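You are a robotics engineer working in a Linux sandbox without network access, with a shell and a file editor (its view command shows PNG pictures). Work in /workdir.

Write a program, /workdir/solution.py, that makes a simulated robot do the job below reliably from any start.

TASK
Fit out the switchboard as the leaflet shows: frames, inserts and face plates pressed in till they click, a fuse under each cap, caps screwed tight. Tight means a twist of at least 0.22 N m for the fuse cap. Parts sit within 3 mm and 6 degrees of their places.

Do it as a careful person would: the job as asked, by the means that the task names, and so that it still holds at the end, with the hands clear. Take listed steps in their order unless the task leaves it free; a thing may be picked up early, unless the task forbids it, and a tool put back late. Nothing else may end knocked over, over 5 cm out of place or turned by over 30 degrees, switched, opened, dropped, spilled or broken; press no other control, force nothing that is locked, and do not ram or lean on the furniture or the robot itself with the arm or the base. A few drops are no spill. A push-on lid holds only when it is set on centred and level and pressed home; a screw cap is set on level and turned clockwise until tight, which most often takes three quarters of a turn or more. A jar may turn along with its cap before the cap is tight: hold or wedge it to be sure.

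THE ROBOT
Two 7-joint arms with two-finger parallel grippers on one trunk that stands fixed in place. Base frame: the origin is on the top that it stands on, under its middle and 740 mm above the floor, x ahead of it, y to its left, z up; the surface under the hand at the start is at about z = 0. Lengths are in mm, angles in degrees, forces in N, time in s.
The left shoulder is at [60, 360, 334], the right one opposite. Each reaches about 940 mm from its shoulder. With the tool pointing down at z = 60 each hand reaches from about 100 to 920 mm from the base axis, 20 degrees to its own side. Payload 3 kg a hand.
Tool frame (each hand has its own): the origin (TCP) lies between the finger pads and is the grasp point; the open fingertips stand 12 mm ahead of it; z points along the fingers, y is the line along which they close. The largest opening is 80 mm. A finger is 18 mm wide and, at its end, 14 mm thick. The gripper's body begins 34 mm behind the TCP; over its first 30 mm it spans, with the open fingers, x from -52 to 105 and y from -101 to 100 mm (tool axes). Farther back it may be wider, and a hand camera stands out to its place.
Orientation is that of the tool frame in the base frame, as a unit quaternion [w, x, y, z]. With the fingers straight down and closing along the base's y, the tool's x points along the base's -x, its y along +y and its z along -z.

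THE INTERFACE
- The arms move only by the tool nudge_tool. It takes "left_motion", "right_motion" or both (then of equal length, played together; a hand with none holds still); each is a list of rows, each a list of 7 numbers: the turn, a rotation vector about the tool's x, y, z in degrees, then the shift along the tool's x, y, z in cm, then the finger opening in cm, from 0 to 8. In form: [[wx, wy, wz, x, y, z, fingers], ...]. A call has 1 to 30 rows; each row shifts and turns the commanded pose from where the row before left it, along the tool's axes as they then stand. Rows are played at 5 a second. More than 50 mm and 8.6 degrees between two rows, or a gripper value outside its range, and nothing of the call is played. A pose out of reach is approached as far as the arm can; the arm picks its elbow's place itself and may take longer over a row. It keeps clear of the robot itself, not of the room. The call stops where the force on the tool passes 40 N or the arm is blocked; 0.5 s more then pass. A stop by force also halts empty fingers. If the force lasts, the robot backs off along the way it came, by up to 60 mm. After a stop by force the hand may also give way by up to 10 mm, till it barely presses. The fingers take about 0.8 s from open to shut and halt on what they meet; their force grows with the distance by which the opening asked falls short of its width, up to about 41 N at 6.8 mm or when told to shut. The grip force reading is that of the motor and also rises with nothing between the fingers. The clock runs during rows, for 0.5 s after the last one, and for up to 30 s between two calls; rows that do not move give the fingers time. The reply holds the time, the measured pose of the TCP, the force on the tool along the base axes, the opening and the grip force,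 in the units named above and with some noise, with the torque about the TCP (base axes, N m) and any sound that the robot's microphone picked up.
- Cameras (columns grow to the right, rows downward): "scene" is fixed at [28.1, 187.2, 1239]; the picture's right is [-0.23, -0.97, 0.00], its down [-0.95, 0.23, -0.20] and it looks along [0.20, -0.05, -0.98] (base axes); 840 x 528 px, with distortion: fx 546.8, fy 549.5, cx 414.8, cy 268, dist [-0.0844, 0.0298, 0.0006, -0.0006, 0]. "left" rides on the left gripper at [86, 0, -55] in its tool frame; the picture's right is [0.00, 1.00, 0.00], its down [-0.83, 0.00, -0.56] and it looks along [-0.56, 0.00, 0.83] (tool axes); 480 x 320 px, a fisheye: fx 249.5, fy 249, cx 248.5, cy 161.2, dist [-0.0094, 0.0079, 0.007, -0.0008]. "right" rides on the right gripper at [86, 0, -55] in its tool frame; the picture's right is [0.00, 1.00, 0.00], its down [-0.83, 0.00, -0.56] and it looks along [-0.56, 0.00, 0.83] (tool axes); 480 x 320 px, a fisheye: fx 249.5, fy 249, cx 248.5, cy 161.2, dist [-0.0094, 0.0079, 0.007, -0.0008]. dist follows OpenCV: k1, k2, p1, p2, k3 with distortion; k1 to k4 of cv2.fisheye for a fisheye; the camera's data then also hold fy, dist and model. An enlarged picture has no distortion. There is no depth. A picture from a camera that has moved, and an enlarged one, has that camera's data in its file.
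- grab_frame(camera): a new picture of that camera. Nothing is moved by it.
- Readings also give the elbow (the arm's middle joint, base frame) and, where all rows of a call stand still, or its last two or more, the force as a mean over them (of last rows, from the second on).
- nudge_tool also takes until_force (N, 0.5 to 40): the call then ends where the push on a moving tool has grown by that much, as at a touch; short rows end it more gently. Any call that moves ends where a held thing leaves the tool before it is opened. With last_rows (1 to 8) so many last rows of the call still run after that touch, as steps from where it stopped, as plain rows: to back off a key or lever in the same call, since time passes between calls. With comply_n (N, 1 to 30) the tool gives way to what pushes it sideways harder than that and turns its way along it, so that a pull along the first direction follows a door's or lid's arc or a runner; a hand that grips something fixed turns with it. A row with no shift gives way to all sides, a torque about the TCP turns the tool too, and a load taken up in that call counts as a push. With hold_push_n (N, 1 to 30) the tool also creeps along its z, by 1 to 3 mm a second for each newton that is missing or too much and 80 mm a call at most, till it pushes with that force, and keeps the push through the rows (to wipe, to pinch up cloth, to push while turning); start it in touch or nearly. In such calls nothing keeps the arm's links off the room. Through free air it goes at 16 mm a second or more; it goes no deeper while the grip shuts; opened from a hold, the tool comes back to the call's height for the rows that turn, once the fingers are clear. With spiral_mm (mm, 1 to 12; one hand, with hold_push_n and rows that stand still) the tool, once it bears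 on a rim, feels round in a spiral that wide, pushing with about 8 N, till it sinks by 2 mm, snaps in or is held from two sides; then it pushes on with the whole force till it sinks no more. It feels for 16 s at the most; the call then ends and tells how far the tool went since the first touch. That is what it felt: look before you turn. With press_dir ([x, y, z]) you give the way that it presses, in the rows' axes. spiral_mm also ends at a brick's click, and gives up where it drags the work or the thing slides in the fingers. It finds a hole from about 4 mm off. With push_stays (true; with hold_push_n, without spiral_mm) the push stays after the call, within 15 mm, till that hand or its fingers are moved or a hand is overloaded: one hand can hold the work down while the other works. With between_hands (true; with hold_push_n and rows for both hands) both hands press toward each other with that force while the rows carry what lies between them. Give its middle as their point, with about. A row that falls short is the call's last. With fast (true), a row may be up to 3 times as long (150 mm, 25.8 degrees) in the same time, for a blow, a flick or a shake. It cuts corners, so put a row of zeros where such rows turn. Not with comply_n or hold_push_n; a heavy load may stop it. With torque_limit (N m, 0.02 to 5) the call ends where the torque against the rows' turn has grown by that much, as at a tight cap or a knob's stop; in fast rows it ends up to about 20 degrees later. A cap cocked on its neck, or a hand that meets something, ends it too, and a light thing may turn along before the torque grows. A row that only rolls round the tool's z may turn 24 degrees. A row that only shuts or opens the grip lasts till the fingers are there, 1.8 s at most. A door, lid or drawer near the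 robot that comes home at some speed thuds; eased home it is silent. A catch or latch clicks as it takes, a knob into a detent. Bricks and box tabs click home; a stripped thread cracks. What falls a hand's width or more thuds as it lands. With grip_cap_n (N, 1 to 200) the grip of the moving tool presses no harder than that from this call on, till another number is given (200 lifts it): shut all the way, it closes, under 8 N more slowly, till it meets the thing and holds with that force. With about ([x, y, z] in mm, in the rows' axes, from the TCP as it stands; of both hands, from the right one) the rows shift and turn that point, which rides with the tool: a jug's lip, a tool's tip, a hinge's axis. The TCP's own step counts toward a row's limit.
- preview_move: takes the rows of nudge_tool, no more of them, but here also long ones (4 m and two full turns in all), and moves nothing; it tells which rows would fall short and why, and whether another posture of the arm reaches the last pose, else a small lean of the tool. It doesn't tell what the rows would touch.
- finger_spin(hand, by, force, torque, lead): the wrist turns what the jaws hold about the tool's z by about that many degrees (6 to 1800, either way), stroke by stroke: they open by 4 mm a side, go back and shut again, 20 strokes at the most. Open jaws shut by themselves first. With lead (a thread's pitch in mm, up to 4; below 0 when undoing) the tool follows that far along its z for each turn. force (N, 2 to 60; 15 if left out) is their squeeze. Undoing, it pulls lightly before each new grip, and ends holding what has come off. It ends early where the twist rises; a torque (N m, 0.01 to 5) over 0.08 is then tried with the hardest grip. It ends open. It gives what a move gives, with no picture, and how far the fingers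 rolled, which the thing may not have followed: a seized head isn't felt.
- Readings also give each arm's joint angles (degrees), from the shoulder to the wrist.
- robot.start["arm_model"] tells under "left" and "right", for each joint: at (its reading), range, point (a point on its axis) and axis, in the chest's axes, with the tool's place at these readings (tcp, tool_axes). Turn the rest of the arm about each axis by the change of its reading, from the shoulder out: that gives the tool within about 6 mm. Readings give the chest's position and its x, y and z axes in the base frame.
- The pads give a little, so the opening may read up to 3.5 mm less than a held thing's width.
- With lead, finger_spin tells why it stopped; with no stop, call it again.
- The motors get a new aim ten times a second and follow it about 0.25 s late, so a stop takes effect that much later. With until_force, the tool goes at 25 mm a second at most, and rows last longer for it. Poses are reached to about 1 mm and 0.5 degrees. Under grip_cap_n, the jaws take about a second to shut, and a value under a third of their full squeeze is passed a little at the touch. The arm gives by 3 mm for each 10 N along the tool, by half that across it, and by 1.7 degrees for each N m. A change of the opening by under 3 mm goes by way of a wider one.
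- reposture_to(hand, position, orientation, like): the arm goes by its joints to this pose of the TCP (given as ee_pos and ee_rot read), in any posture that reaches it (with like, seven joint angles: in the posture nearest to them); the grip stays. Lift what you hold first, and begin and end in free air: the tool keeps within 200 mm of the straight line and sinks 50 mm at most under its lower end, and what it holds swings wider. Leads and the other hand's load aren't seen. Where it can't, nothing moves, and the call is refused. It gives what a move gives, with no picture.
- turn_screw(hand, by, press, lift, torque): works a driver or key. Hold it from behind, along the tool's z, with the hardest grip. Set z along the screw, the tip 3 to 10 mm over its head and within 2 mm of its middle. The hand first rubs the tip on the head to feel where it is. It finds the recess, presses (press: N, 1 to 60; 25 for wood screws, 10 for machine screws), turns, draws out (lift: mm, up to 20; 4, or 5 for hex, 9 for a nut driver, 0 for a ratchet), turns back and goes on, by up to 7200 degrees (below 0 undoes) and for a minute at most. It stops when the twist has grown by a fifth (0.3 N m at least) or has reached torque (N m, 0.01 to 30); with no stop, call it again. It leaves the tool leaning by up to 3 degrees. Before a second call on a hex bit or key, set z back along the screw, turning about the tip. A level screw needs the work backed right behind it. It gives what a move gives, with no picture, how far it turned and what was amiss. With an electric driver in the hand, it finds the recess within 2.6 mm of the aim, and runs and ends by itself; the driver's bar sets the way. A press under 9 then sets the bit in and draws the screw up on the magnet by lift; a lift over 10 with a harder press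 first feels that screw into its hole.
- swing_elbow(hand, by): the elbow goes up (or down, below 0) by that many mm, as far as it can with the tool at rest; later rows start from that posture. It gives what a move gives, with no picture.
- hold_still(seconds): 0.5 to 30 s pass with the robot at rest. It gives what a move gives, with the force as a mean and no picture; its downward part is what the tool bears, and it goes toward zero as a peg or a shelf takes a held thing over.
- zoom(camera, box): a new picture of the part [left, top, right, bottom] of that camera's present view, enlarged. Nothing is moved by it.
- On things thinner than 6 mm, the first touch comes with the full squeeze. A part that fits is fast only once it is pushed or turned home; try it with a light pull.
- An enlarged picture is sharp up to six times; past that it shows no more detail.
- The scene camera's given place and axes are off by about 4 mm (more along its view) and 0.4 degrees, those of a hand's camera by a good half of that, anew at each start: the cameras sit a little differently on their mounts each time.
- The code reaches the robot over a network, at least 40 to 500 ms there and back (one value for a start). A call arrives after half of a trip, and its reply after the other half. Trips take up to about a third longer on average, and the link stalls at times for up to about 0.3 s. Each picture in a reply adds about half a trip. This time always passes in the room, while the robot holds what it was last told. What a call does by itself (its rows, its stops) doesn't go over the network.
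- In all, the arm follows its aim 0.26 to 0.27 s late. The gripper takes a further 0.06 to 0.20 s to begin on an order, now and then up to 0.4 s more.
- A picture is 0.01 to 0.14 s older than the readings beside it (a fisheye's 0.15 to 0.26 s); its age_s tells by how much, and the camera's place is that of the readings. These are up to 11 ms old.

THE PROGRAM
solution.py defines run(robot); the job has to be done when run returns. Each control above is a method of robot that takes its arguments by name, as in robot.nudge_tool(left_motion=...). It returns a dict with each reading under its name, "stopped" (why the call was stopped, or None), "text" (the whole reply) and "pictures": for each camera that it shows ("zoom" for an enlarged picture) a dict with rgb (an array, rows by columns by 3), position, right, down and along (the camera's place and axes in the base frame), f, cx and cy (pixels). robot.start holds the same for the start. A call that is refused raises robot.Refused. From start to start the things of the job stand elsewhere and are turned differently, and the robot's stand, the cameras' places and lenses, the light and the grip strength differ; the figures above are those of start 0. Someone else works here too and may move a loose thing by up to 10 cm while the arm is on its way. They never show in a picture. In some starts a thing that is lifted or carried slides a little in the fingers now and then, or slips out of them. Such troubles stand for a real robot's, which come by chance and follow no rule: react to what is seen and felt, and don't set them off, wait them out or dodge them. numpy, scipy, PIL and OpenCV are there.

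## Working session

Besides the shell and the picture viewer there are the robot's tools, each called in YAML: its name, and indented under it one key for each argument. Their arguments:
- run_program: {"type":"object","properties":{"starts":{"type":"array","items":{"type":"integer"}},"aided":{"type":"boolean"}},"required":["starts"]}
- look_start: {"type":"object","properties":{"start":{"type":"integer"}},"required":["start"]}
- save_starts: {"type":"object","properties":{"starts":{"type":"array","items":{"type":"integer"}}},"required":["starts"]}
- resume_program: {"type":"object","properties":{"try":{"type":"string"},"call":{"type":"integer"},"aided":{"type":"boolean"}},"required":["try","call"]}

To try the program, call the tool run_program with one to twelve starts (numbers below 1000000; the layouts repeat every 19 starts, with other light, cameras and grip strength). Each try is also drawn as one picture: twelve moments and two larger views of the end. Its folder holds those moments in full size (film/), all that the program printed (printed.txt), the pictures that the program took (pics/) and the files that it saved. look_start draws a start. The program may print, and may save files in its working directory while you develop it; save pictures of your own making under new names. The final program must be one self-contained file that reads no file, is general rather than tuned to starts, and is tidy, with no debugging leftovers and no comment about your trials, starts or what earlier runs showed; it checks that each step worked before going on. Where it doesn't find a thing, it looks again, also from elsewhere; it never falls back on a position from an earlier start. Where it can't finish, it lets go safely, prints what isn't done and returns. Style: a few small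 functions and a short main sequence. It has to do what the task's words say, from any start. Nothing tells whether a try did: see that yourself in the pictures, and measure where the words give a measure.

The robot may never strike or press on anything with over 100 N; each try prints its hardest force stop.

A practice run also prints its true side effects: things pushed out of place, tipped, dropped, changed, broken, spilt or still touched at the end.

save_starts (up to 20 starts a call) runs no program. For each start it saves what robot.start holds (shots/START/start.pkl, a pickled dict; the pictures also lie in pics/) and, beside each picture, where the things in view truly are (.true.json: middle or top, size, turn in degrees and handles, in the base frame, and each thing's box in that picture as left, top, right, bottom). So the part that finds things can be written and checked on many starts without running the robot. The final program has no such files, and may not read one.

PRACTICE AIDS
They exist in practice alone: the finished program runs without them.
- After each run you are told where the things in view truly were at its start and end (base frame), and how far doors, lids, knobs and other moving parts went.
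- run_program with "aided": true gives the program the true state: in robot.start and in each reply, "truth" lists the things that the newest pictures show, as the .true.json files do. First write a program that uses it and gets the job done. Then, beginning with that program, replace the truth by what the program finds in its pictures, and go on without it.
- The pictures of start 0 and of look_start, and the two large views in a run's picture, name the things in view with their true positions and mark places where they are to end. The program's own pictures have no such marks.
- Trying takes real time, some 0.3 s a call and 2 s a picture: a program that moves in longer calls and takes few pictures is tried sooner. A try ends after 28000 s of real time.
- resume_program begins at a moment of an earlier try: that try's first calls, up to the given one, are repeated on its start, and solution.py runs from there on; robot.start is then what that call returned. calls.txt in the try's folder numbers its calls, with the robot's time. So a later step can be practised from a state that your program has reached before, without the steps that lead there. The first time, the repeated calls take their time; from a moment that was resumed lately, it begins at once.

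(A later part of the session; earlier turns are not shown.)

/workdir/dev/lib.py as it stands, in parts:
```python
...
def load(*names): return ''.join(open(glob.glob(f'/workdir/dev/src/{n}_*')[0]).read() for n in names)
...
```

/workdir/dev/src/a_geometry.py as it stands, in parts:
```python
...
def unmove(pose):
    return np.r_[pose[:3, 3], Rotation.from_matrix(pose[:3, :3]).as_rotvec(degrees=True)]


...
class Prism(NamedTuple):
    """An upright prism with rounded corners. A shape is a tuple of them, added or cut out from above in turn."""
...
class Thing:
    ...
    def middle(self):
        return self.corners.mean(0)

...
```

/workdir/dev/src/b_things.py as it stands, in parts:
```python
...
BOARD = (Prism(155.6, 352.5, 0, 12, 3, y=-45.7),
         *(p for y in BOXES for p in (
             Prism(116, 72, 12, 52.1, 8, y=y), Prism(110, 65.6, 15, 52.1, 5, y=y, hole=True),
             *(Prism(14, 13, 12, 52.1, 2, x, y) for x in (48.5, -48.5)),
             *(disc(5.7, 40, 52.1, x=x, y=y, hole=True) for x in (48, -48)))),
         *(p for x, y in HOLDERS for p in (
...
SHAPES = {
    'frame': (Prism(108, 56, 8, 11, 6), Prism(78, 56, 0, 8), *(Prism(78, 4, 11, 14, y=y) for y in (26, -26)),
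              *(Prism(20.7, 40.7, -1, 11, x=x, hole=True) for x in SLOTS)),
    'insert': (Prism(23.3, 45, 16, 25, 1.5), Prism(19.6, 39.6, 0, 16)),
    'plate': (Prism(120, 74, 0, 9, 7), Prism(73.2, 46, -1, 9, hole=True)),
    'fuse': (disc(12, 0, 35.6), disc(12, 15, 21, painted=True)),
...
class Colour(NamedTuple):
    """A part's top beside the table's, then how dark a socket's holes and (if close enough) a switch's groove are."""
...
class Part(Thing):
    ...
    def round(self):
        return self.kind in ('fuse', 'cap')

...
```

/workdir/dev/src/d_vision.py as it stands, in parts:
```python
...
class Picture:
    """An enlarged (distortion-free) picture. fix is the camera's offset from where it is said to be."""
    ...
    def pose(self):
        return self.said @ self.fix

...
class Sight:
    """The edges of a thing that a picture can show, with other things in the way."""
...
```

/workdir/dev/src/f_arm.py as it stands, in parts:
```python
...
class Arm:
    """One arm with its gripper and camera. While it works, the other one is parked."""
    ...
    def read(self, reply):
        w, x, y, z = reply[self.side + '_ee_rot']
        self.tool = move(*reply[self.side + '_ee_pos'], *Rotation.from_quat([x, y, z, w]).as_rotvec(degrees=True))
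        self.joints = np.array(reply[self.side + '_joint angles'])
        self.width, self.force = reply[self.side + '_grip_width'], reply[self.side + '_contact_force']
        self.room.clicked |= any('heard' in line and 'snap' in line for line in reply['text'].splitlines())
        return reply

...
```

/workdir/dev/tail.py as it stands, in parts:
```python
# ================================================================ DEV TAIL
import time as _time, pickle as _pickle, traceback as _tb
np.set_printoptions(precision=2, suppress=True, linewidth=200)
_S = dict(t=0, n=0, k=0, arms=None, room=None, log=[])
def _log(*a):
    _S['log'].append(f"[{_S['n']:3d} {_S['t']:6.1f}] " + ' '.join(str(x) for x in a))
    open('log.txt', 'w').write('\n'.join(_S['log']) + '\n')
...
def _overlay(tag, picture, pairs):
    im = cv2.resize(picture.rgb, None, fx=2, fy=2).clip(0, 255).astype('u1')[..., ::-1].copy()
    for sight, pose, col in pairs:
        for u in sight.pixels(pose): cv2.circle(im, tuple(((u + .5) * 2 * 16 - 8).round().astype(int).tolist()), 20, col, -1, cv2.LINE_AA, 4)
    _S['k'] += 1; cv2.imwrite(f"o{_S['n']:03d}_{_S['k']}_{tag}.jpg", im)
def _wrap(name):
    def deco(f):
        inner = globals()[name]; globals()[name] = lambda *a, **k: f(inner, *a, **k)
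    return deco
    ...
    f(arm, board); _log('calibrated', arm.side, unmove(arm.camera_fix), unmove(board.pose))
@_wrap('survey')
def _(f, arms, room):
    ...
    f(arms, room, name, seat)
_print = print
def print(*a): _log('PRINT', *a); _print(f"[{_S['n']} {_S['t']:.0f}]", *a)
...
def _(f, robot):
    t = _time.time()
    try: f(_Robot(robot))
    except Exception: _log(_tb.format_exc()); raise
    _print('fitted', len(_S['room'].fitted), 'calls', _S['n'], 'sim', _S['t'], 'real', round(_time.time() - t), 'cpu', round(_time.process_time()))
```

```bash
cd /workdir; cat dev/src/f_arm.py dev/src/g_looking.py
```

```text
# ---------------------------------------------------------------- moving an arm

TRAVEL_GAP = 14
CAP_TORQUE = .3


class Arm:
    """One arm with its gripper and camera. While it works, the other one is parked."""

    def __init__(self, robot, side, room):
        self.robot, self.side, self.room, self.other = robot, side, room, None
        self.opening, self.load, self.camera_fix, self.wood, self.way = 80., None, move(), None, []
        self.read(robot.start)
        self.aim = self.tool

    def read(self, reply):
        w, x, y, z = reply[self.side + '_ee_rot']
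        self.tool = move(*reply[self.side + '_ee_pos'], *Rotation.from_quat([x, y, z, w]).as_rotvec(degrees=True))
        self.joints = np.array(reply[self.side + '_joint angles'])
        self.width, self.force = reply[self.side + '_grip_width'], reply[self.side + '_contact_force']
        self.room.clicked |= any('heard' in line and 'snap' in line for line in reply['text'].splitlines())
        return reply

    @property
    def parked(self):
        return abs(self.joints - PARKED).max() < 15

    def neighbour(self):
        """The other arm's hand and balls, as they will stand when this arm moves."""
        tool, balls = forward(self.other.side, PARKED if self.parked else self.other.joints)
        return Thing(hand(80), tool), balls

    def hand_gap(self, tools):
        """Least distance of the hand and its load from all else, at each of these tool poses."""
        points = cloud(hand(round(self.width)))
        points = apply(tools, points if self.load is None else np.vstack([points, self.load.points]))
        other_hand, other_balls = self.neighbour()
        gaps = [thing.distance(points) for thing in (*self.room, other_hand)]
        gaps.append((cdist(points.reshape(-1, 3), other_balls) - BALLS[:, 4] - 3).min(1).reshape(gaps[0].shape))
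        return np.min([*gaps, 10 + (points[..., 2] - self.room.floor) / 3], (0, -1))

    def link_gap(self, q):
        """Least distance of the links from the room, the other arm and their own hand, for each posture."""
        tools, balls = forward(self.side, q)
        other_hand, other_balls = self.neighbour()
        radii, apart = BALLS[:, 4], lambda a, b: np.linalg.norm(a[..., None, :] - b[..., None, :, :], axis=-1)
        gaps = [thing.distance(balls, 100.) for thing in (*self.room.fixed, other_hand)]
        room = np.min([*gaps, balls[..., 2] - 36, (apart(balls, other_balls) - radii - 3).min(-1)], 0) - radii
        wrist = apart(balls[:, 13:], balls[:, :7]) - radii[13:, None] - radii[:7]
        gripper = depth(hand(80), apply(inv(tools), balls[:, :13])) - radii[:13]
        column = apply(MIRROR[self.other.side], FOOT + np.outer((60, 120, 180), (0, 0, 1)))
        aloof = depth(hand(80)[4:], apply(inv(tools), column)) - 100
        return np.min([room[:, 4:].min(1), wrist.min((1, 2)), gripper.min(1), aloof.min(1)], 0)

    def reach(self, first, *later):
        """The easiest clear posture for a tool pose from which the later ones are reached too, as (cost, posture)."""
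        q = postures(self.side, first)
        if len(q):
            gap = self.link_gap(q)
            cost = strain(q) + (30 - gap).clip(0) * .3 + np.linalg.norm(q - self.joints, axis=1) / (50 if self.load else 150)
            for k in [k for k in np.argsort(cost) if gap[k] > 4][:24:4]:
                chain = [nearest(self.side, tool, q[k]) for tool in later]
                if all(c is not None and self.link_gap(c[None])[0] > 4 for c in chain):
                    return cost[k] + sum(strain(c) - strain(q[k]) for c in chain) / 2 + 2 * self.parked, q[k]
        return np.inf, None

    def travel_gap(self, q):
        return np.minimum(self.link_gap(q), self.hand_gap(forward(self.side, q)[0]))

    def waypoints(self, goal, count):
        """Postures to go by: on, over and beside the straight line to the goal, the last way, and some at random."""
        line = np.linspace(self.joints, goal, 5)
        tools = forward(self.side, line)[0]
        tools[:, :3, 3] = np.linspace(*tools[[0, -1], :3, 3], 5)
        near = [nearest(self.side, move(x, 0, z) @ tool, q)
                for tool, q in zip(tools, line) for x, z in product((0, -70, 70), (0, 50, 120, 200))]
        astray = line[random.choice([0, 0, 1, 2, 3, 4, 4], count)] + random.normal(0, random.uniform(3, 35, (count, 1)), (count, 7))
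        return [*(q for q in near if q is not None), *self.way, PARKED, *astray.clip(LOW + 6, HIGH - 6)]

    def route(self, goal, count):
        """Postures that lead to the goal by straight, clear moves of the joints, low if there is a load; or None."""
        nodes = np.array([self.joints, goal, *self.waypoints(goal, count)])
        need = self.travel_gap(nodes)
        keep = (need > TRAVEL_GAP) | (np.arange(len(nodes)) < 2)
        nodes, need = nodes[keep], need[keep].clip(None, TRAVEL_GAP + 3) - 3
        height = forward(self.side, nodes)[0][:, 2, 3] * (self.load is not None)
        cost, tested = cdist(nodes, nodes) + 30 + abs(height[:, None] - height) / 2, set()
        for _ in range(100 + 2 * count):
            length, before = shortest_path(cost, indices=1, return_predecessors=True)
            if np.isinf(length[0]):
                return None
            path = [0]
            while path[-1] != 1:
                path.append(before[path[-1]])
            legs = [leg for leg in zip(path, path[1:]) if leg not in tested]
            if not legs:
                return list(nodes[path])
            a, b = max(legs, key=lambda leg: leg[1] == 1)
            tested.add((a, b))
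            steps = int(abs(nodes[a] - nodes[b]).max() / 2.5) + 3
            if (self.travel_gap(np.linspace(nodes[a], nodes[b], steps)) < np.linspace(need[a], need[b], steps)).any():
                cost[a, b] = cost[b, a] = 0

    def travel(self, goal):
        """Go to a posture by a clear way."""
        if self.parked:
            self.other.park()
        way = self.route(goal, 30) or self.route(goal, 250)
        if way is None:
            raise Trouble(f'no clear way for the {self.side} arm')
        self.way = way
        for a, b in zip(way, way[1:]):
            self.swing(a, b)

    def swing(self, a, b):
        """Move the joints straight from one posture to another, in halves if the leg is long or refused."""
        span = abs(b - a).max()
        if span < 15:
            self.go(forward(self.side, b)[0], b)
        elif span > 80 or not self.reposture(forward(self.side, b)[0], b):
            self.swing(a, (a + b) / 2)
            self.swing((a + b) / 2, b)

    def park(self):
        if not self.parked:
            self.travel(PARKED)

    def reposture(self, tool, like):
        """Go to a tool pose by the joints; False if the robot refuses."""
        x, y, z, w = Rotation.from_matrix(tool[:3, :3]).as_quat().tolist()
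        try:
            stopped = self.read(self.robot.reposture_to(
                hand=self.side, position=tool[:3, 3].tolist(), orientation=[w, x, y, z], like=like.tolist()))['stopped']
        except self.robot.Refused:
            return False
        self.aim = self.tool if stopped else tool
        self.check_load(stopped)
        if stopped:
            raise Trouble(f'the {self.side} arm was stopped: {stopped}')
        return True

    def go(self, tool, like=None):
        """Go to a tool pose nearby: by the joints, which is more exact, or else by rows."""
        if not self.reposture(tool, self.joints if like is None else like):
            if self.glide(tool, 8.) or np.linalg.norm(unmove(inv(self.tool) @ tool)) > 4:
                raise Trouble(f'the {self.side} arm fell short of a pose')

    def check_load(self, stopped):
        if self.load and (self.width < 6 or 'left the tool' in (stopped or '')):
            self.room.stray = self.let_go()
            raise Trouble(f'the {self.room.stray.name} slipped out of the fingers')

    def let_go(self):
        part, self.load = self.load, None
        part.pose = self.tool @ part.pose
        self.room.trail.append(part.middle[:2])
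        self.grip(self.width + 8)
        return part

    def follow(self, tools, **options):
        """Move through these tool poses, a row for each; True if the move was cut short."""
        tools = np.array([self.aim, *tools])
        rows = [[*row[3:], *row[:3] / 10, self.opening / 10] for row in map(unmove, inv(tools[:-1]) @ tools[1:])]
        reply = self.read(self.robot.nudge_tool(**{self.side + '_motion': np.array(rows).tolist()}, **options))
        self.aim = self.tool if reply['stopped'] or 'hold_push_n' in options else tools[-1]
        self.check_load(reply['stopped'])
        return bool(reply['stopped'])

    def glide(self, tool, step=20., **options):
        """Move straight to a tool pose by rows of at most step mm; True if the move was cut short."""
        change = unmove(inv(self.aim) @ tool)
        count = int(np.clip(np.ceil(max(np.linalg.norm(change[:3]) / step, np.linalg.norm(change[3:]) / 5)), 1, 30))
        return self.follow(self.aim @ move(*np.linspace(change / count, change, count).T), **options)

    def rise(self, height):
        self.glide(move(z=height) @ self.aim)

    def lower(self, level, force, step=1.):
        """Move down until the TCP is at this level or the hand meets this force; how far above the level it ends."""
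        self.glide(move(z=level - self.aim[2, 3]) @ self.aim, step, until_force=force)
        return self.tool[2, 3] - level

    def feel(self, force):
        """Feel round for the way in."""
        self.follow([self.aim] * 5, hold_push_n=force, spiral_mm=3)

    def press(self, force):
        self.follow([self.aim] * 12, hold_push_n=force, comply_n=2)

    def spin(self, by):
        """Turn a cap on its thread; True if it got tight."""
        reply = self.read(self.robot.finger_spin(hand=self.side, by=by, force=20, torque=CAP_TORQUE, lead=np.sign(by) * 2.))
        self.opening, self.aim = self.width, self.tool
        return 'rose to the torque' in (reply['stopped'] or '')

    def grip(self, opening):
        opening = float(np.clip(opening, 0, 80))
        if opening != self.opening:
            self.opening = opening
            self.follow([self.aim])

    def look(self, points):
        """An enlarged picture of the part of the hand camera's view that holds these points."""
        ray = apply(inv(self.tool @ CAMERA), points)
        pixels = 249 * np.arccos(unit(ray)[:, 2:]) * unit(ray[:, :2]) + [248, 161]
        box = np.r_[(pixels.min(0) - 6).clip(0, [440, 280]), (pixels.max(0) + 6).clip(40, [480, 320])]
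        data = self.robot.zoom(camera=self.side, box=box.astype(int).tolist())['pictures']['zoom']
        return Picture(data, self.camera_fix, Thing(hand(round(self.width))[:4], self.tool), self.wood)


# ---------------------------------------------------------------- looking round

FROM_ABOVE = ((0, 0), *product((14, 28), range(0, 360, 60)))


def viewpoints(x, y, height, stances):
    """Tool poses that aim the camera at a point of the table, leaning so far to such a side, as (cost, pose, rays)."""
    for lean, side in stances:
        aside = move(x, y, rz=side) @ move(ry=lean) @ move(z=height, rz=-side)
        rays = np.linspace(np.vstack([ring(x, y, 30), ring(x, y, height / 3)]), aside[:3, 3], 20)
        for heading in range(0, 360, 60):
            tool = aside @ move(rz=heading) @ DOWN @ move(ry=22) @ move(*-CAMERA[:3, 3])
            yield abs(lean - stances[0][0]) / 4, tool, rays


def best_view(arms, x, y, height, stances):
    """The arm and the posture that see a point with the least effort and the least in the way; or None."""
    least, best = np.inf, None
    for arm, (cost, tool, rays) in product(arms, viewpoints(x, y, height, stances)):
        if cost + 2 < least and arm.hand_gap(tool) > TRAVEL_GAP + 3:
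            effort, q = arm.reach(tool)
            if cost + effort < least:
                balls = np.vstack([forward(arm.side, q)[1][:13], arm.neighbour()[1][:13]])
                gaps = [thing.distance(rays) for thing in arm.room.fixed if thing is not arm.room.board]
                gaps.append(cdist(rays.reshape(-1, 3), balls).min(1).reshape(gaps[0].shape) - 66)
                cost += effort + 25 * (np.min(gaps, (0, 1)) < 0).mean()
                if cost < least:
                    least, best = cost, (arm, q)
    return best


def look_from(arm, posture, points):
    arm.travel(posture)
    return arm.look(points)


def look_down(arms, x, y, height, radius):
    """A picture of the table round a point, or None."""
    view = best_view(arms, x, y, height, FROM_ABOVE)
    return view and look_from(*view, ring(x, y, radius))


def look_round(arms, points):
    """Pictures of some points from three sides, each with what is needed to take it again."""
    x, y, _ = points.mean(0)
    for side in (0, 120, 240):
        if view := best_view(arms, x, y, 380, list(product((36, 24), (side, side - 20, side + 20)))):
            yield look_from(*view, points), (*view, points)


def calibrate(arm, board):
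    """Learn how the camera sits on the hand, and just where the board is, from looks at it from all sides."""
    sights, seen = [], []
    for heading, y in ((20, -60), (90, 40), (160, 60), (225, -20), (290, -60)):
        for x, z in ((0, 170), (60, 170), (60, 240), (120, 240), (120, 310)):
            tool = board.pose @ move(x, y, z, rz=heading) @ DOWN
            q = arm.reach(tool)[1]
            if q is not None and arm.hand_gap(tool) > TRAVEL_GAP + 3:
                middle = board.pose @ move(0, y, 50)
                pose, support = measure(picture := look_from(arm, q, apply(middle, ring(0, 0, 110))), board, (), middle, (8, 8, 6, .5, .5, 1))
                if support > .45:
                    sights.append(Sight(picture, Thing(BOARD, pose)))
                    seen.append(pose)
                    break
    if len(seen) < 3:
        raise Trouble(f'the {arm.side} camera cannot make out the board')

    def misses(x):
        placed = board.pose @ move(x[6], x[7], rz=x[8])
        return np.concatenate([x / [4, 4, 4, .4, .4, .4, 9, 9, 1] * .2] + [
            (s.pixels(s.picture.said @ inv(move(*x[:6])) @ inv(s.picture.said) @ placed) - s.pixels(pose)).ravel()
            / s.scale / np.sqrt(len(s.points) / 4) for s, pose in zip(sights, seen)])

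    x = least_squares(misses, np.zeros(9)).x
    arm.camera_fix, board.pose = move(*x[:6]), board.pose @ move(x[6], x[7], rz=x[8])


def survey(arms, room):
    """Find the table, the board, the leaflet and the loose parts."""
    for arm in arms:
        arm.rise(100)
    for arm in arms:
        arm.park()
    overviews = [arm.look(ring(350, arm.tool[1, 3] * .6, 800)) for arm in arms]
    room.find_table(overviews)
    columns, views = np.linspace(*room.table[:, 1] + [200, -200], 4), []
    for arm, overview, (outer, inner) in zip(arms, overviews, (columns[:1:-1], columns[:2])):
        arm.wood = overview.wood
        for x, y in ((130, outer), (500, outer), (500, inner), (130, inner)):
            if picture := look_down([arm], x, y, 490, 260):
                views.append((arm, picture, x, y))
    for x, y in product((320, 650), np.linspace(columns[0], columns[-1], 3)):
        if room.find_furniture([view[1] for view in views]):
            break
        if picture := look_down(arms, x, y, 520, 300):
            views.append((arms[arms[0].parked], picture, x, y))
    else:
        raise Trouble('the board and the leaflet are not to be seen')
    for arm in arms[::-1]:
        calibrate(arm, room.board)
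    for arm, picture, x, y in views:
        picture.fix = arm.camera_fix
        room.update(picture, x, y, 270)


def find(arms, room, name, cost):
    """A loose part of this name, freshly seen from above; of several, that of the least cost."""
    places = [np.array(p) for p in product((0, 220, 440, 660), np.linspace(*room.table[:, 1] + [130, -130], 6))]
    for _ in range(len(places)):
        known = min((p for p in room.loose if p.name == name), key=cost, default=None)
        if known:
            (x, y), height = known.middle[:2], 350
            room.trail.append(known.middle[:2])
        else:
            places.sort(key=lambda place: -cdist([place], room.trail[-3:] or [FOOT[:2] * [1, -1]]).min())
            (x, y), height = places.pop(), 420
        picture = look_down(arms, x, y, height, height / 2)
        seen = room.update(picture, x, y, height / 2) if picture else []
        if known in room.loose:
            room.loose.remove(known)
        seen = [p for p in seen if p.name == name and np.linalg.norm(p.middle[:2] - [x, y]) < 40]
        if seen:
            return min(seen, key=cost)
    print(f'no {name} is to be seen')


def recover(arms, room):
    """The stray part, looked for on the board and then ever farther from where it was lost; or None."""
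    part = room.stray
    room.loose = [p for p in room.loose if p is not part]
    lost = part.middle[:2]
    places = [p for p in lost + 190 * np.array(list(product(range(-3, 4), repeat=2)))
              if (p > room.table[0] - 60).all() and (p < room.table[1] + 60).all()]
    pose = None
    if room.board.distance(np.r_[lost, 12][None], 200.) < 150:
        pairs = [(look_from(*view), earlier) for earlier, view in room.views]
        pose = locate(room, part, pairs, *room.board.middle[:2], 230)
    for x, y in sorted(places, key=lambda place: np.linalg.norm(place - lost)):
        if pose is None:
            pairs = [(picture, None) for picture, _ in look_round(arms, ring(x, y, 190))]
            pose = locate(room, part, pairs, x, y, 160) if len(pairs) > 1 else None
    if pose is None:
        room.stray = None
        return print(f'the {part.name} that was lost is not to be seen')
    part.pose = pose
    room.loose.append(part)
    return part
```

```bash
cd /workdir; cat dev/src/h_handling.py dev/src/i_job.py
```

```text
# ---------------------------------------------------------------- taking parts and setting them down

HOVER = 55
PAD = 3.8
# For each kind: the width between the fingers and the pose of their pads on the part. It is fitted with the first.
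GRIPS = {'frame': ((28.3, move(z=10.8, rz=90)), (56, move(z=10.8))),
         'insert': ((45, move(z=20.5)), (23.3, move(z=20.5, rz=90))),
         'plate': ((74, move(z=10.8)), (23.4, move(48.3, 0, 10.8, rz=90)), (14, move(0, 30, 10.8))),
         'fuse': ((12, move(z=32)), (36, move(z=18, rx=90))),
         'cap': ((34, move(z=20.5)),)}
# How high above its seat each kind comes to rest when it misses the way in.
STUCK = {'frame': 6.3, 'insert': 15, 'plate': 5.7, 'fuse': 22, 'cap': 11.5}


class Grasp(NamedTuple):
    """One that is not ready means setting the part down and taking it again."""
    cost: float
    tool: np.ndarray
    width: float
    ready: bool
    opening: float = 80.
    hover: float = HOVER
    arm: Arm = None
    posture: np.ndarray = None


class Errand(NamedTuple):
    """What it costs each arm to bring a part to its seat, and whether the fingers have to keep high on it there."""
    costs: dict
    shallow: bool


def turns(part, step=15):
    """The turns that leave a part as it is."""
    return np.arange(0, 360, step if part.round else 180)


def fitting_grip(part):
    """The tool's pose on a part that is ready to be fitted."""
    return GRIPS[part.kind][0][1] @ DOWN @ move(z=-PAD)


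def backed_off(tool, distance):
    """A tool pose moved up square to the line along which the fingers close."""
    return move(*distance * unit([0, 0, 1] - tool[2, 1] * tool[:3, 1])) @ tool


def grasps(part, shallow):
    """Ways to take a part, the cheapest first."""
    found = []
    for k, (width, pads) in enumerate(GRIPS[part.kind]):
        slides = (0, -4, 4, -18, 18, -32, 32)[:7 if width > 50 else 3]
        lifts = (0, 3.5, 7.5)[:2 if pads[2, 3] < 15 else 3]
        turn, flip, slide, tilt, lift = np.array(list(product(
            turns(part), (0, 180)[:k + 1], slides, np.arange(-180, 180, 7.5), lifts))).T
        local = move(rz=turn) @ pads @ DOWN @ move(rz=flip) @ move(slide, ry=tilt) @ move(z=-PAD)
        tools = part.pose @ local
        tools[:, 2, 3] += (2.3 - apply(tools, bounds(hand(width)[:2]))[..., 2].min(1)).clip(0) + lift
        ready = (k == 0) & (tilt == 0) & (slide == 0) & (lift >= shallow)
        lean, askew = np.degrees(np.arccos(-np.stack([tools, local])[..., 2, 2].clip(-1, 1)))
        roll = np.degrees(np.arcsin(abs(tools[:, 2, 1]).clip(0, 1)))
        cost = 12 * ~ready + 3 * k + (lean + 2 * askew) / 18 + (askew - 35).clip(0) / 2 + (roll + lift) / 3 + np.sqrt(abs(slide)) / 2
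        usable = (roll < 35) & (apply(tools, cloud(hand(width)[2:]))[..., 2].min(1) > 2) & (lean < 61)
        found += [Grasp(cost[i], tools[i], width, ready[i]) for i in np.flatnonzero(usable)]
    return sorted(found, key=lambda grasp: grasp.cost)


def landing(room, tool, opening):
    """How far above this pose the hand comes to stand on something."""
    return next((z for z in np.arange(0, 30, .5) if room.gap(Thing(hand(round(opening)), move(z=z) @ tool)) > 0), np.inf)


def plan_errand(arms, room, part, seat):
    load = replace(part, pose=inv(fitting_grip(part)))
    high = landing(room, seat @ fitting_grip(part), GRIPS[part.kind][0][0] + 4)
    return Errand({arm: min(plan_delivery(arm, load, seat, turns(part, 45))[0], 40) for arm in arms}, high > STUCK[part.kind] - 2)


def plan_grasp(room, part, errand):
    """The best way for either arm to take a part; its arm is None if there is none."""
    best, least = Grasp(np.inf, None, 0, False), min(errand.costs.values())
    for grasp in grasps(part, errand.shallow):
        if grasp.cost + least + 2 > best.cost:
            break
        openings = {min(80, round(grasp.width + spare)) for spare in (6, 12)}
        gap, opening = max((room.gap(Thing(hand(opening), grasp.tool)), opening) for opening in openings)
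        if gap < 1.2:
            continue
        risk = 2 * max(3 - gap, 0) + 7 * sum(np.linalg.norm(unmove(inv(m) @ grasp.tool)) < 25 for m in room.mishaps)
        for hover, (arm, onward) in product((HOVER, HOVER / 2), errand.costs.items()):
            cost, above = grasp.cost + risk + 3 * (hover < HOVER) + (onward if grasp.ready else least), backed_off(grasp.tool, hover)
            if cost + 2 < best.cost and room.gap(Thing(hand(opening), above)) > 4:
                effort, posture = arm.reach(above, grasp.tool)
                if cost + effort < best.cost:
                    best = grasp._replace(cost=cost + effort, opening=opening, hover=hover, arm=arm, posture=posture)
    return best


def plan_delivery(arm, load, target, headings):
    """How an arm best brings a load to a pose, as (cost, posture above it, the pose turned by one of the headings)."""
    best = np.inf, None, None
    for heading in headings:
        pose = move(*target[:3, 3], rz=heading) @ move(*-target[:3, 3]) @ target
        tool = pose @ inv(load.pose)
        if arm.room.gap(Thing(hand(80)[4:], tool)) > 2:
            best = min(best, (*arm.reach(move(z=HOVER) @ tool, tool), pose), key=lambda b: b[0])
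    return best


def approach(arm, tool):
    """Come down to a tool pose from above it, ready to stop at a touch."""
    arm.go(backed_off(tool, np.clip(arm.aim[2, 3] - tool[2, 3], 0, 40)))
    if arm.glide(backed_off(tool, 1), 4., until_force=5) and arm.tool[2, 3] > tool[2, 3] + 3:
        raise Trouble(f'something is in the way of the {arm.side} hand')
    arm.go(tool)


def pick(room, part, grasp):
    """Look at a part closely, take it and lift it."""
    arm, name = grasp.arm, part.name
    room.mishaps.append(grasp.tool)
    arm.grip(grasp.opening)
    picture = look_from(arm, grasp.posture, np.vstack([part.corners, ring(*part.middle[:2], 45, part.middle[2])]))
    pose, support = measure(picture, part, [room.board, *room.fitted, *room.loose], *slack(part, 7, 8))
    if support < .4:
        raise Trouble(f'the {name} is not where it was seen')
    tool, part.pose = pose @ inv(part.pose) @ grasp.tool, pose
    if part is not room.stray:
        part.colour = part.colour.merge(colour_of(picture, part))
    if part.name != name:
        raise Trouble(f'what looked like a {name} is a {part.name}')
    room.stray = part
    approach(arm, tool)
    arm.grip(0)
    if abs(arm.width + 1 - grasp.width) > 3:
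        arm.grip(grasp.opening)
        raise Trouble(f'the {name} is not between the fingers')
    x, _, z = (inv(arm.tool) @ tool)[:3, 3]
    arm.load, part.pose, room.stray, room.clicked = part, move(x, 0, z) @ inv(tool) @ pose, None, False
    room.loose.remove(part)
    room.mishaps.pop()
    arm.rise(grasp.hover)


def study(arm, target):
    """See whether the load has slid in the fingers; returns the picture, which shows the target too, and the load."""
    held = replace(arm.load, pose=arm.tool @ arm.load.pose)
    picture = arm.look(np.vstack([held.corners, replace(held, pose=target).corners, ring(*target[:2, 3], 45, 50)]))
    for span, most in (((3, 1, 0, .1, .1, .3), 2.5), ((.1, 1, 10, .1, 12, .3), 10), ((12, .6, 12, .5, 40, .5), 30)):
        pose, support = measure(picture, held, (), arm.tool @ move(z=5), span)
        if support > .5 and np.linalg.norm(apply(pose, cloud(held.shape)) - held.points, axis=1).mean() < most:
            if span[2]:
                arm.load.pose = inv(arm.tool) @ pose
                arm.load.pose[1, 3] -= (inv(arm.tool) @ pose @ inv(held.pose) @ arm.tool)[1, 3]
            return picture, replace(held, pose=pose)
    raise Trouble(f'it is not clear how the {held.name} sits in the fingers')


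def resting(load):
    """The load on the table at the origin, as near to upright as the hand can put it there."""
    x, y, z = load.pose[:3, 2]
    for lean in np.linspace(np.degrees(np.arctan2(x, -z)) * (abs(y) < .5), 0, 40):
        turn = DOWN @ move(ry=lean)
        points = apply(turn, load.points)
        tool = move(*-points.mean(0)[:2], -points[:, 2].min()) @ turn
        if abs(lean) < 91 and Thing(hand(80)[4:], tool).points[:, 2].min() > 2:
            break
    return tool @ load.pose


def free_spots(arm, room, errand):
    """Places on the table for the load, the best first: free, near, and handy for the arm that is to take it on."""
    spots = np.array(list(product(range(160, 660, 40), np.arange(*room.table[:, 1] + [100, -100], 40), [3])))
    size = np.ptp(bounds(arm.load.shape), axis=0).max() / 2
    free = np.min([*(part.distance(spots, 200.) - 30 - size for part in room.loose),
                   *(thing.distance(spots + [0, 0, z], 200.) - 25 - size for thing in room.fixed for z in (0, 40)),
                   cdist(room.trail[-3:], spots[:, :2]).min(0) - 20], 0)
    sides = arm.side, min(errand.costs, key=errand.costs.get).side
    awkward = abs(cdist([apply(MIRROR[side], FOOT[None])[0] for side in sides], spots) - 520).max(0)
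    way = np.linalg.norm(spots - arm.tool[:3, 3], axis=1)
    return spots[np.argsort(awkward + way / 4 - 2 * free.clip(None, 40) - 20 * free.clip(None, 0))[:30]]


def set_down(arm, room, seat):
    """Put the load on a free piece of the table, upright if the grip allows, where it is easily taken to a seat."""
    load, rest, errand = arm.load, resting(arm.load), plan_errand((arm, arm.other), room, arm.load, seat)
    best = np.inf, None, None
    for n, ((x, y, _), heading) in enumerate(product(free_spots(arm, room, errand), (90, 0, 45, 135))):
        if best[0] < 12 + n / 3:
            break
        cost, posture, target = plan_delivery(arm, load, move(x, y) @ rest, (heading, heading + 180))
        if cost < best[0] and rest[2, 2] > .99:
            again = plan_grasp(room, replace(load, pose=target), errand)
            cost += min(again.cost - min(errand.costs.values()), 60) + 20 * (not again.ready)
        best = min(best, (cost, posture, target), key=lambda b: b[0])
    _, posture, target = best
    if posture is None:
        raise Trouble(f'there is no room to put the {load.name} down')
    arm.travel(posture)
    sure = False
    with suppress(Trouble):
        sure = study(arm, target) and target[2, 2] > .99
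    tool = target @ inv(load.pose)
    arm.go(move(z=HOVER - 15) @ tool)
    arm.lower(tool[2, 3] + 5, 4, 4)
    sure &= abs(arm.lower(tool[2, 3] - 3, 3) - 3) < 2.9
    room.loose.append(arm.let_go())
    room.stray = None if sure else load
    arm.rise(HOVER)

# ---------------------------------------------------------------- the job

# For each kind: the opening with which the finger tips press on it, and the height at which they do.
PRESS = {'frame': (12, 11), 'insert': (30, 25), 'plate': (52, 9), 'fuse': (0, 36), 'cap': (8, 30)}
INSERTS = (('socket', 'socket', 'socket'), ('switch', 'pilot lamp', 'switch'), ('blank', 'bell push', 'blank'))
# Each step names a part and the seats that it may go to. The plates look alike, but each clicks on one box only;
# the middle one comes last, as a wrong plate could not be taken out from between the others.
STEPS = (*((f'{colour} frame', [(0, y, 44)]) for colour, y in zip(('black', 'grey', 'green'), BOXES)),
         *((name, [(x, y, 39)]) for names, y in zip(INSERTS, BOXES) for name, x in zip(names, SLOTS)),
         *(('plate', [(0, y, 52) for y in boxes]) for boxes in (BOXES[::2], BOXES[::2], BOXES[1:2])),
         *(('fuse', [(x, y, 24)]) for x, y in HOLDERS),
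         *(('cap', [(x, y, 34)]) for x, y in HOLDERS))


def aim_at(arm, room, seat):
    """The seat as it is seen from above it, together with the load."""
    picture, held = study(arm, seat)
    things = [room.board, *(part for part in room.fitted if np.linalg.norm(part.middle - seat[:3, 3]) < 110)]
    sights = [Sight(picture, thing, [held, *things]) for thing in things]
    poses, sights = zip(*((thing.pose, sight) for thing, sight in zip(things, sights) if len(sight.points)))
    return settle(sights, poses, move(*seat[:3, 3]), (1.5, 1.5, .05, .05, .05, .3)) @ seat


def push_in(arm, seat, lowest):
    """Lower the load straight into its seat, feeling for the way if it meets a rim; True if it went in."""
    stuck, tool = STUCK[arm.load.kind], seat @ inv(arm.load.pose)
    approach(arm, move(z=max(stuck, lowest) + 2.5) @ tool)
    if lowest < stuck - 2:
        arm.go(move(z=stuck - 2) @ tool)
        if arm.force[2] > 3:
            arm.feel(8)
    arm.lower(tool[2, 3] + lowest - 4, 8, 1.5)
    return arm.tool[2, 3] - tool[2, 3] < max(min(stuck - 2.5, 8), lowest + 1.5)


def hook_on(arm, seat, lowest):
    """Put a plate over the inserts: one end first, then drawn back against them, then level; True if it went down."""
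    tilted = lambda y: seat @ move(3.5, y, 16, ry=3) @ move(z=-6.5) @ inv(arm.load.pose)
    approach(arm, tilted(0))
    arm.follow([tilted(y) for y in np.r_[[0] * 4, 2 * np.sin(np.linspace(0, 2 * np.pi, 19))]], hold_push_n=3)
    arm.glide(move(*-8 * seat[:3, 0]) @ arm.aim, .5, hold_push_n=3, until_force=6)
    window = arm.aim @ arm.load.pose @ move(z=6.5)
    arm.glide(window @ move(ry=-3) @ inv(window) @ arm.aim, hold_push_n=3)
    arm.press(8)
    x, _, z = (inv(seat) @ arm.tool @ arm.load.pose)[:3, 3]
    return z < lowest + 2 and (abs(x) < 2 or z < 2)


def put_in(arm, room, seat):
    """Lower the load into its seat as far as the fingers can follow; returns the seat as it was seen."""
    stuck = STUCK[arm.load.kind]
    _, posture, seat = plan_delivery(arm, arm.load, seat, turns(arm.load, 45))
    if posture is None:
        raise Misfit(f'the {arm.side} arm cannot bring the {arm.load.name} to its place')
    arm.travel(posture)
    for _ in range(3):
        arm.go(move(z=stuck + 20) @ seat @ inv(arm.load.pose))
        seen = aim_at(arm, room, seat)
        lowest = landing(room, seen @ inv(arm.load.pose), arm.width + 4)
        if lowest > stuck + 3:
            break
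        if (hook_on if arm.load.kind == 'plate' else push_in)(arm, seen, lowest) or room.clicked:
            if not (lowest or arm.load.round or room.clicked):
                arm.press(20)
                if not room.clicked:
                    arm.rise(HOVER)
                    raise Misfit(f'this {arm.load.name} does not click here')
            return seen
        arm.rise(stuck + 10)
    raise Trouble(f'the {arm.load.name} does not go in')


def squared_up(arm, part):
    """The fitting grip on a part that is nearest to the tool's pose."""
    tools = part.pose @ move(rz=turns(part, 1)) @ fitting_grip(part)
    return min(tools, key=lambda tool: np.linalg.norm(tool[:3, :3] - arm.tool[:3, :3]))


def touch(arm, part):
    """Bring the finger tips down on a part; returns how much higher it stands than it should."""
    (opening, top), stuck = PRESS[part.kind], STUCK[part.kind]
    tool = move(z=top + TIP - fitting_grip(part)[2, 3]) @ squared_up(arm, part)
    arm.rise(tool[2, 3] + stuck + 4 - arm.tool[2, 3])
    arm.grip(opening)
    arm.go(move(z=stuck + 2) @ tool)
    return arm.lower(tool[2, 3] - 4, 6, 1.5) - 4


def press_home(arm, part):
    """Press a part down until it clicks; True if it has."""
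    if not arm.room.clicked and touch(arm, part) > 2 and not arm.room.clicked:
        arm.feel(5)
    if not arm.room.clicked:
        arm.press(20)
    return arm.room.clicked


def stands_in(arm, fuse):
    return abs(touch(arm, fuse)) < 2


def screw_tight(arm, cap):
    """Screw a cap down; True if it got tight and is all the way down. One that is tight too soon is undone."""
    tight = False
    for _ in range(6):
        height = touch(arm, cap)
        if tight and height < 1 or not -2 < height < 8:
            return -2 < height < 1
        arm.rise(5)
        arm.grip(44)
        approach(arm, move(z=height) @ squared_up(arm, cap))
        tight = arm.spin(-1260 + 180 * height) if tight else arm.spin(180 * height + 150)
    return False


def fasten(arm, room, part, seat):
    """Make fast a part that lies in its seat."""
    room.stray = part
    if not {'fuse': stands_in, 'cap': screw_tight}.get(part.kind, press_home)(arm, part):
        raise Trouble(f'the {part.name} does not hold')
    room.stray, part.pose = None, seat
    room.fitted.append(part)


def install(arm, room, seats):
    """Fit the load to the first of these seats that takes it."""
    for seat in seats:
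        with suppress(Misfit):
            seen = put_in(arm, room, seat)
            part = arm.let_go()
            part.pose = seen
            return fasten(arm, room, part, seat)
    raise Trouble(f'this {arm.load.name} does not fit')


def finish_in_place(arms, room, part, seat):
    """Make fast a part that has come to lie in its seat by itself."""
    load = replace(part, pose=inv(fitting_grip(part)))
    (_, posture, part.pose), arm = min(((plan_delivery(arm, load, seat, turns(part, 45)), arm) for arm in arms), key=lambda p: p[0][0])
    if posture is None:
        raise Trouble(f'the {part.name} cannot be reached')
    arm.travel(posture)
    room.loose.remove(part)
    fasten(arm, room, part, seat)


def take_and_fit(arms, room, part, seats):
    """Take a part and fit it, or else only take it so that it can be set down better; True once it is fitted."""
    grasp = plan_grasp(room, part, plan_errand(arms, room, part, seats[0]))
    seat = min(seats, key=lambda seat: np.linalg.norm(seat[:3, 3] - part.pose[:3, 3]))
    seated = part.pose[2, 2] > .98 and (abs(seat[:3, 3] - part.pose[:3, 3]) < (2.5, 2.5, 8)).all()
    if seated and (room.clicked or part.round or grasp.arm is None):
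        finish_in_place(arms, room, part, seat)
        return True
    if grasp.arm is None:
        raise Trouble(f'the {part.name} cannot be reached')
    pick(room, part, grasp)
    if grasp.ready:
        install(grasp.arm, room, seats)
    return grasp.ready


def do_step(arms, room, name, places):
    """Fetch a part and fit it to one of these places on the board, beginning anew where that goes wrong."""
    seats = [room.board.pose @ move(*place) for place in places]
    seats = [seat for seat in seats if not any(np.allclose(seat, part.pose) for part in room.fitted)]
    cost = lambda part: np.linalg.norm(part.middle - seats[0][:3, 3]) + 2000 * (max(.5 - part.score, 0) + part.failures)
    room.views = []
    for _ in range(20):
        part = None
        try:
            free_hands(arms, room, seats[0])
            room.views = room.views or list(look_round(arms, room.board.corners * [1, 1, 1.6]))
            part = room.stray and recover(arms, room) or find(arms, room, name, cost)
            if part is None:
                break
            if take_and_fit(arms, room, part, seats):
                return
        except Trouble as why:
            print(f'{why}; trying again')
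            if part:
                part.failures += 1
    raise Trouble(f'the {name} could not be fitted')


def free_hands(arms, room, seat):
    """Lift the hands off the work and put down what they hold."""
    for arm in arms:
        if arm.hand_gap(arm.tool) < 8 or room.stray and not arm.parked:
            arm.rise(HOVER)
        if arm.load:
            set_down(arm, room, seat)


def run(robot):
    room, steps = Room(), list(STEPS)
    left, right = arms = Arm(robot, 'left', room), Arm(robot, 'right', room)
    left.other, right.other = right, left
    try:
        survey(arms, room)
        while steps:
            do_step(arms, room, *steps[0])
            steps.pop(0)
    except Trouble as why:
        print(f'Stopped: {why}. Not fitted: {", ".join(name for name, _ in steps)}.')
    with suppress(Trouble):
        free_hands(arms, room, room.board and room.board.pose)
        for arm in arms:
            arm.park()
```

```bash
cd /workdir; python - <<'EOF'
s = open('dev/tail.py').read()
s = s.replace("import time as _time, pickle as _pickle, traceback as _tb", "import time as _time, pickle as _pickle, traceback as _tb, resource as _res")
s = s.replace("cv2.resize(picture.rgb, None, fx=2, fy=2)", "cv2.resize((picture.shade / 16) ** 2, None, fx=2, fy=2)")
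a = s.index("@_wrap('survey')"); b = s.index("_print = print")
s = s[:a] + '''_init = Picture.__init__
def _pinit(self, data, fix, fingers, wood=None):
    _init(self, data, fix, fingers, wood); self.raw = ({k: v for k, v in data.items() if k != 'rgb'}, data['rgb'], wood)
Picture.__init__ = _pinit
def _plainpic(p): return p and (p.raw[0], cv2.imencode('.png', p.raw[1])[1], p.raw[2], p.fix, [tuple(q) for q in p.fingers.shape], p.fingers.pose)
def _unpic(t): return t and Picture({**t[0], 'rgb': cv2.imdecode(t[1], 1)}, t[3], Thing(tuple(Prism(*q) for q in t[4]), t[5]), t[2])
def _state(arms, room):
    plain = lambda ps: [(p.kind, p.pose, p.score, tuple(p.colour)) for p in ps]
    return dict(n=_S['n'], t=_S['t'], fixed=[([tuple(q) for q in t.shape], t.pose) for t in room.fixed], table=room.table, floor=room.floor, loose=plain(room.loose), fitted=plain(room.fitted),
        trail=room.trail, arms=[(a.camera_fix, a.wood, a.opening) for a in arms], joints=[a.joints for a in arms])
def _restore(d, arms, room):
    room.fixed[3:] = [Thing(tuple(Prism(*q) for q in s), p) for s, p in d['fixed'][3:]]; room.board = room.fixed[5]; room.board.shape = BOARD
    room.table, room.floor, room.trail = d['table'], d['floor'], d['trail']
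    room.loose, room.fitted = ([Part(SHAPES[k], p, k, s, Colour(*c)) for k, p, s, c in d[key]] for key in ('loose', 'fitted'))
    for a, v in zip(arms, d['arms']): a.camera_fix, a.wood, a.opening = v
@_wrap('survey')
def _(f, arms, room):
    _S['arms'], _S['room'] = arms, room
    if arms[0].robot.start['time_s'] > 0:
        d = _pickle.load(open('/workdir/resume.pkl', 'rb')); _S['n'] = d['n']
        _restore(d, arms, room)
        _S['skip'] = len(room.fitted)
    else: f(arms, room)
    _log('survey', [(p.name, p.middle[:2].round().tolist(), round(float(p.score), 2)) for p in room.loose])
@_wrap('look_down')
def _(f, arms, x, y, h, r):
    p = f(arms, x, y, h, r); _log('  look', round(x), round(y), None if p is None else p.pose[:3, 3].round()); return p
@_wrap('find')
def _(f, arms, room, name, cost):
    _S['ref'] = None; p = f(arms, room, name, cost); p and _log('found', p.name, unmove(p.pose).round(1), 'score %.2f' % p.score, np.array(p.colour, float)); return p
@_wrap('plan_grasp')
def _(f, room, part, errand):
    t = _time.process_time(); g = f(room, part, errand)
    if part not in room.loose: return g
    if g.arm is None: _log('  NO grasp', part.name, unmove(part.pose), list(errand.costs.values())); return g
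    _log('  grasp', g.arm.side, 'cost %.0f' % g.cost, 'w', g.width, g.opening, 'ready' if g.ready else 'STAGE', 'z', g.tool[:3, 2], 'hover', g.hover, g.posture.round(), 'cpu %.1f' % (_time.process_time() - t)); return g
@_wrap('set_down')
def _(f, arm, room, seat):
    _S['ref'] = None; f(arm, room, seat); _log('  set down', unmove(room.loose[-1].pose).round(1), 'UNSURE' if room.stray else '')
@_wrap('touch')
def _(f, arm, part):
    h = f(arm, part); _log('  touch', part.name, '%.1f' % h, 'clicked' if arm.room.clicked else ''); return h
@_wrap('recover')
def _(f, arms, room):
    _S['ref'] = None; _log('RECOVER', room.stray.name, unmove(room.stray.pose).round(1)); p = f(arms, room); p and _log('recovered', unmove(p.pose).round(1), 'middle', p.middle); return p
@_wrap('locate')
def _(f, room, part, pairs, x, y, reach):
    _S['k'] += 1; tag = f"{_S['n']:03d}_{_S['k']}"
    _pickle.dump(dict(state=_state(_S['arms'], room), kind=part.kind, colour=tuple(part.colour), pose=part.pose, pairs=[(_plainpic(a), _plainpic(b)) for a, b in pairs], where=(x, y, reach)), open(f'locate{tag}.pkl', 'wb'))
    t = _time.process_time(); pose = f(room, part, pairs, x, y, reach)
    _log('  locate', tag, round(x), round(y), len(pairs), None if pose is None else unmove(pose).round(1), 'cpu %.1f' % (_time.process_time() - t))
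    if pose is not None:
        for p, _ in pairs:
            s = Sight(p, Thing(part.shape, pose), [room.board, *room.fitted])
            if len(s.points): _overlay('stray', p, [(s, pose, (0, 0, 255))])
    return pose
_route = Arm.route
def _proute(self, goal, count):
    t = _time.process_time(); way = _route(self, goal, count); t = _time.process_time() - t
    if way is None or t > 3: _log('  route', self.side, count, 'NONE' if way is None else len(way), 'cpu %.1f' % t, self.joints, goal, self.other.joints, self.load and self.load.name)
    return way
Arm.route = _proute
@_wrap('do_step')
def _(f, arms, room, name, places):
    if _S.get('skip'): _S['skip'] -= 1; return
    _log('STEP', name, places[0], 'rss', _res.getrusage(0).ru_maxrss // 1024)
    _pickle.dump(_state(arms, room), open(f'state{len(room.fitted):02d}.pkl', 'wb'))
    f(arms, room, name, places)
''' + s[b:]
s = s.replace("'cpu', round(_time.process_time()))", "'cpu', round(_time.process_time()), 'rss', _res.getrusage(0).ru_maxrss // 1024)")
open('dev/tail.py', 'w').write(s)
EOF
dev/build; cat dev/py dev/res dev/exp dev/log; ls runs | tail -30; free -m; df -h /workdir | tail -1
```

```text
1637 solution.py
#!/bin/bash
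export PYTHONPATH=/workdir/dev:$PYTHONPATH MALLOC_TRIM_THRESHOLD_=2000000000 MALLOC_MMAP_THRESHOLD_=1000000000 OPENBLAS_NUM_THREADS=1
exec timeout 560 python "$@"
#!/bin/bash
# res RUN STEP : prepare resume
cp /workdir/runs/$1*/state$2.pkl /workdir/resume.pkl; python -c "
import pickle; d=pickle.load(open('/workdir/resume.pkl','rb')); print(d['n'],d['t'])"
#!/bin/bash
cd /workdir; cat dev/src/[a-i]_*.py dev/tail.py dev/exphead.py $1 > solution.py; python -c "import solution" && wc -l solution.py
#!/bin/bash
# log RUN FROM TO [grep -v pattern]
cat /workdir/runs/$1*/log.txt | awk -F'[][]' -v a=$2 -v b=$3 '{split($2,c," "); if (c[1]>=a && c[1]<=b) print}' | grep -Ev "${4:-  look}" | sed -E 's/ +/ /g; s/\[ /[/g; s/ \]/]/g; s/^\[([0-9]+) [0-9.]+\]/\1/' | cut -c1-190
024_start2
025_start2
026_start2
027_start2
028_start1
028_start5
028_start8
029_start8
030_start8
031_start8
032_start8
033_start8
034_start8
035_start1
035_start4
035_start8
036_start41
036_start42
036_start43
036_start44
036_start45
036_start46
036_start47
036_start48
036_start49
036_start50
036_start51
036_start52
037_start4
037_start8
               total        used        free      shared  buff/cache   available
Mem:            3991         425        3541          13         283        3566
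Swap:              0           0           0
/dev/vda        252G  2.6G   79G   4% /
```

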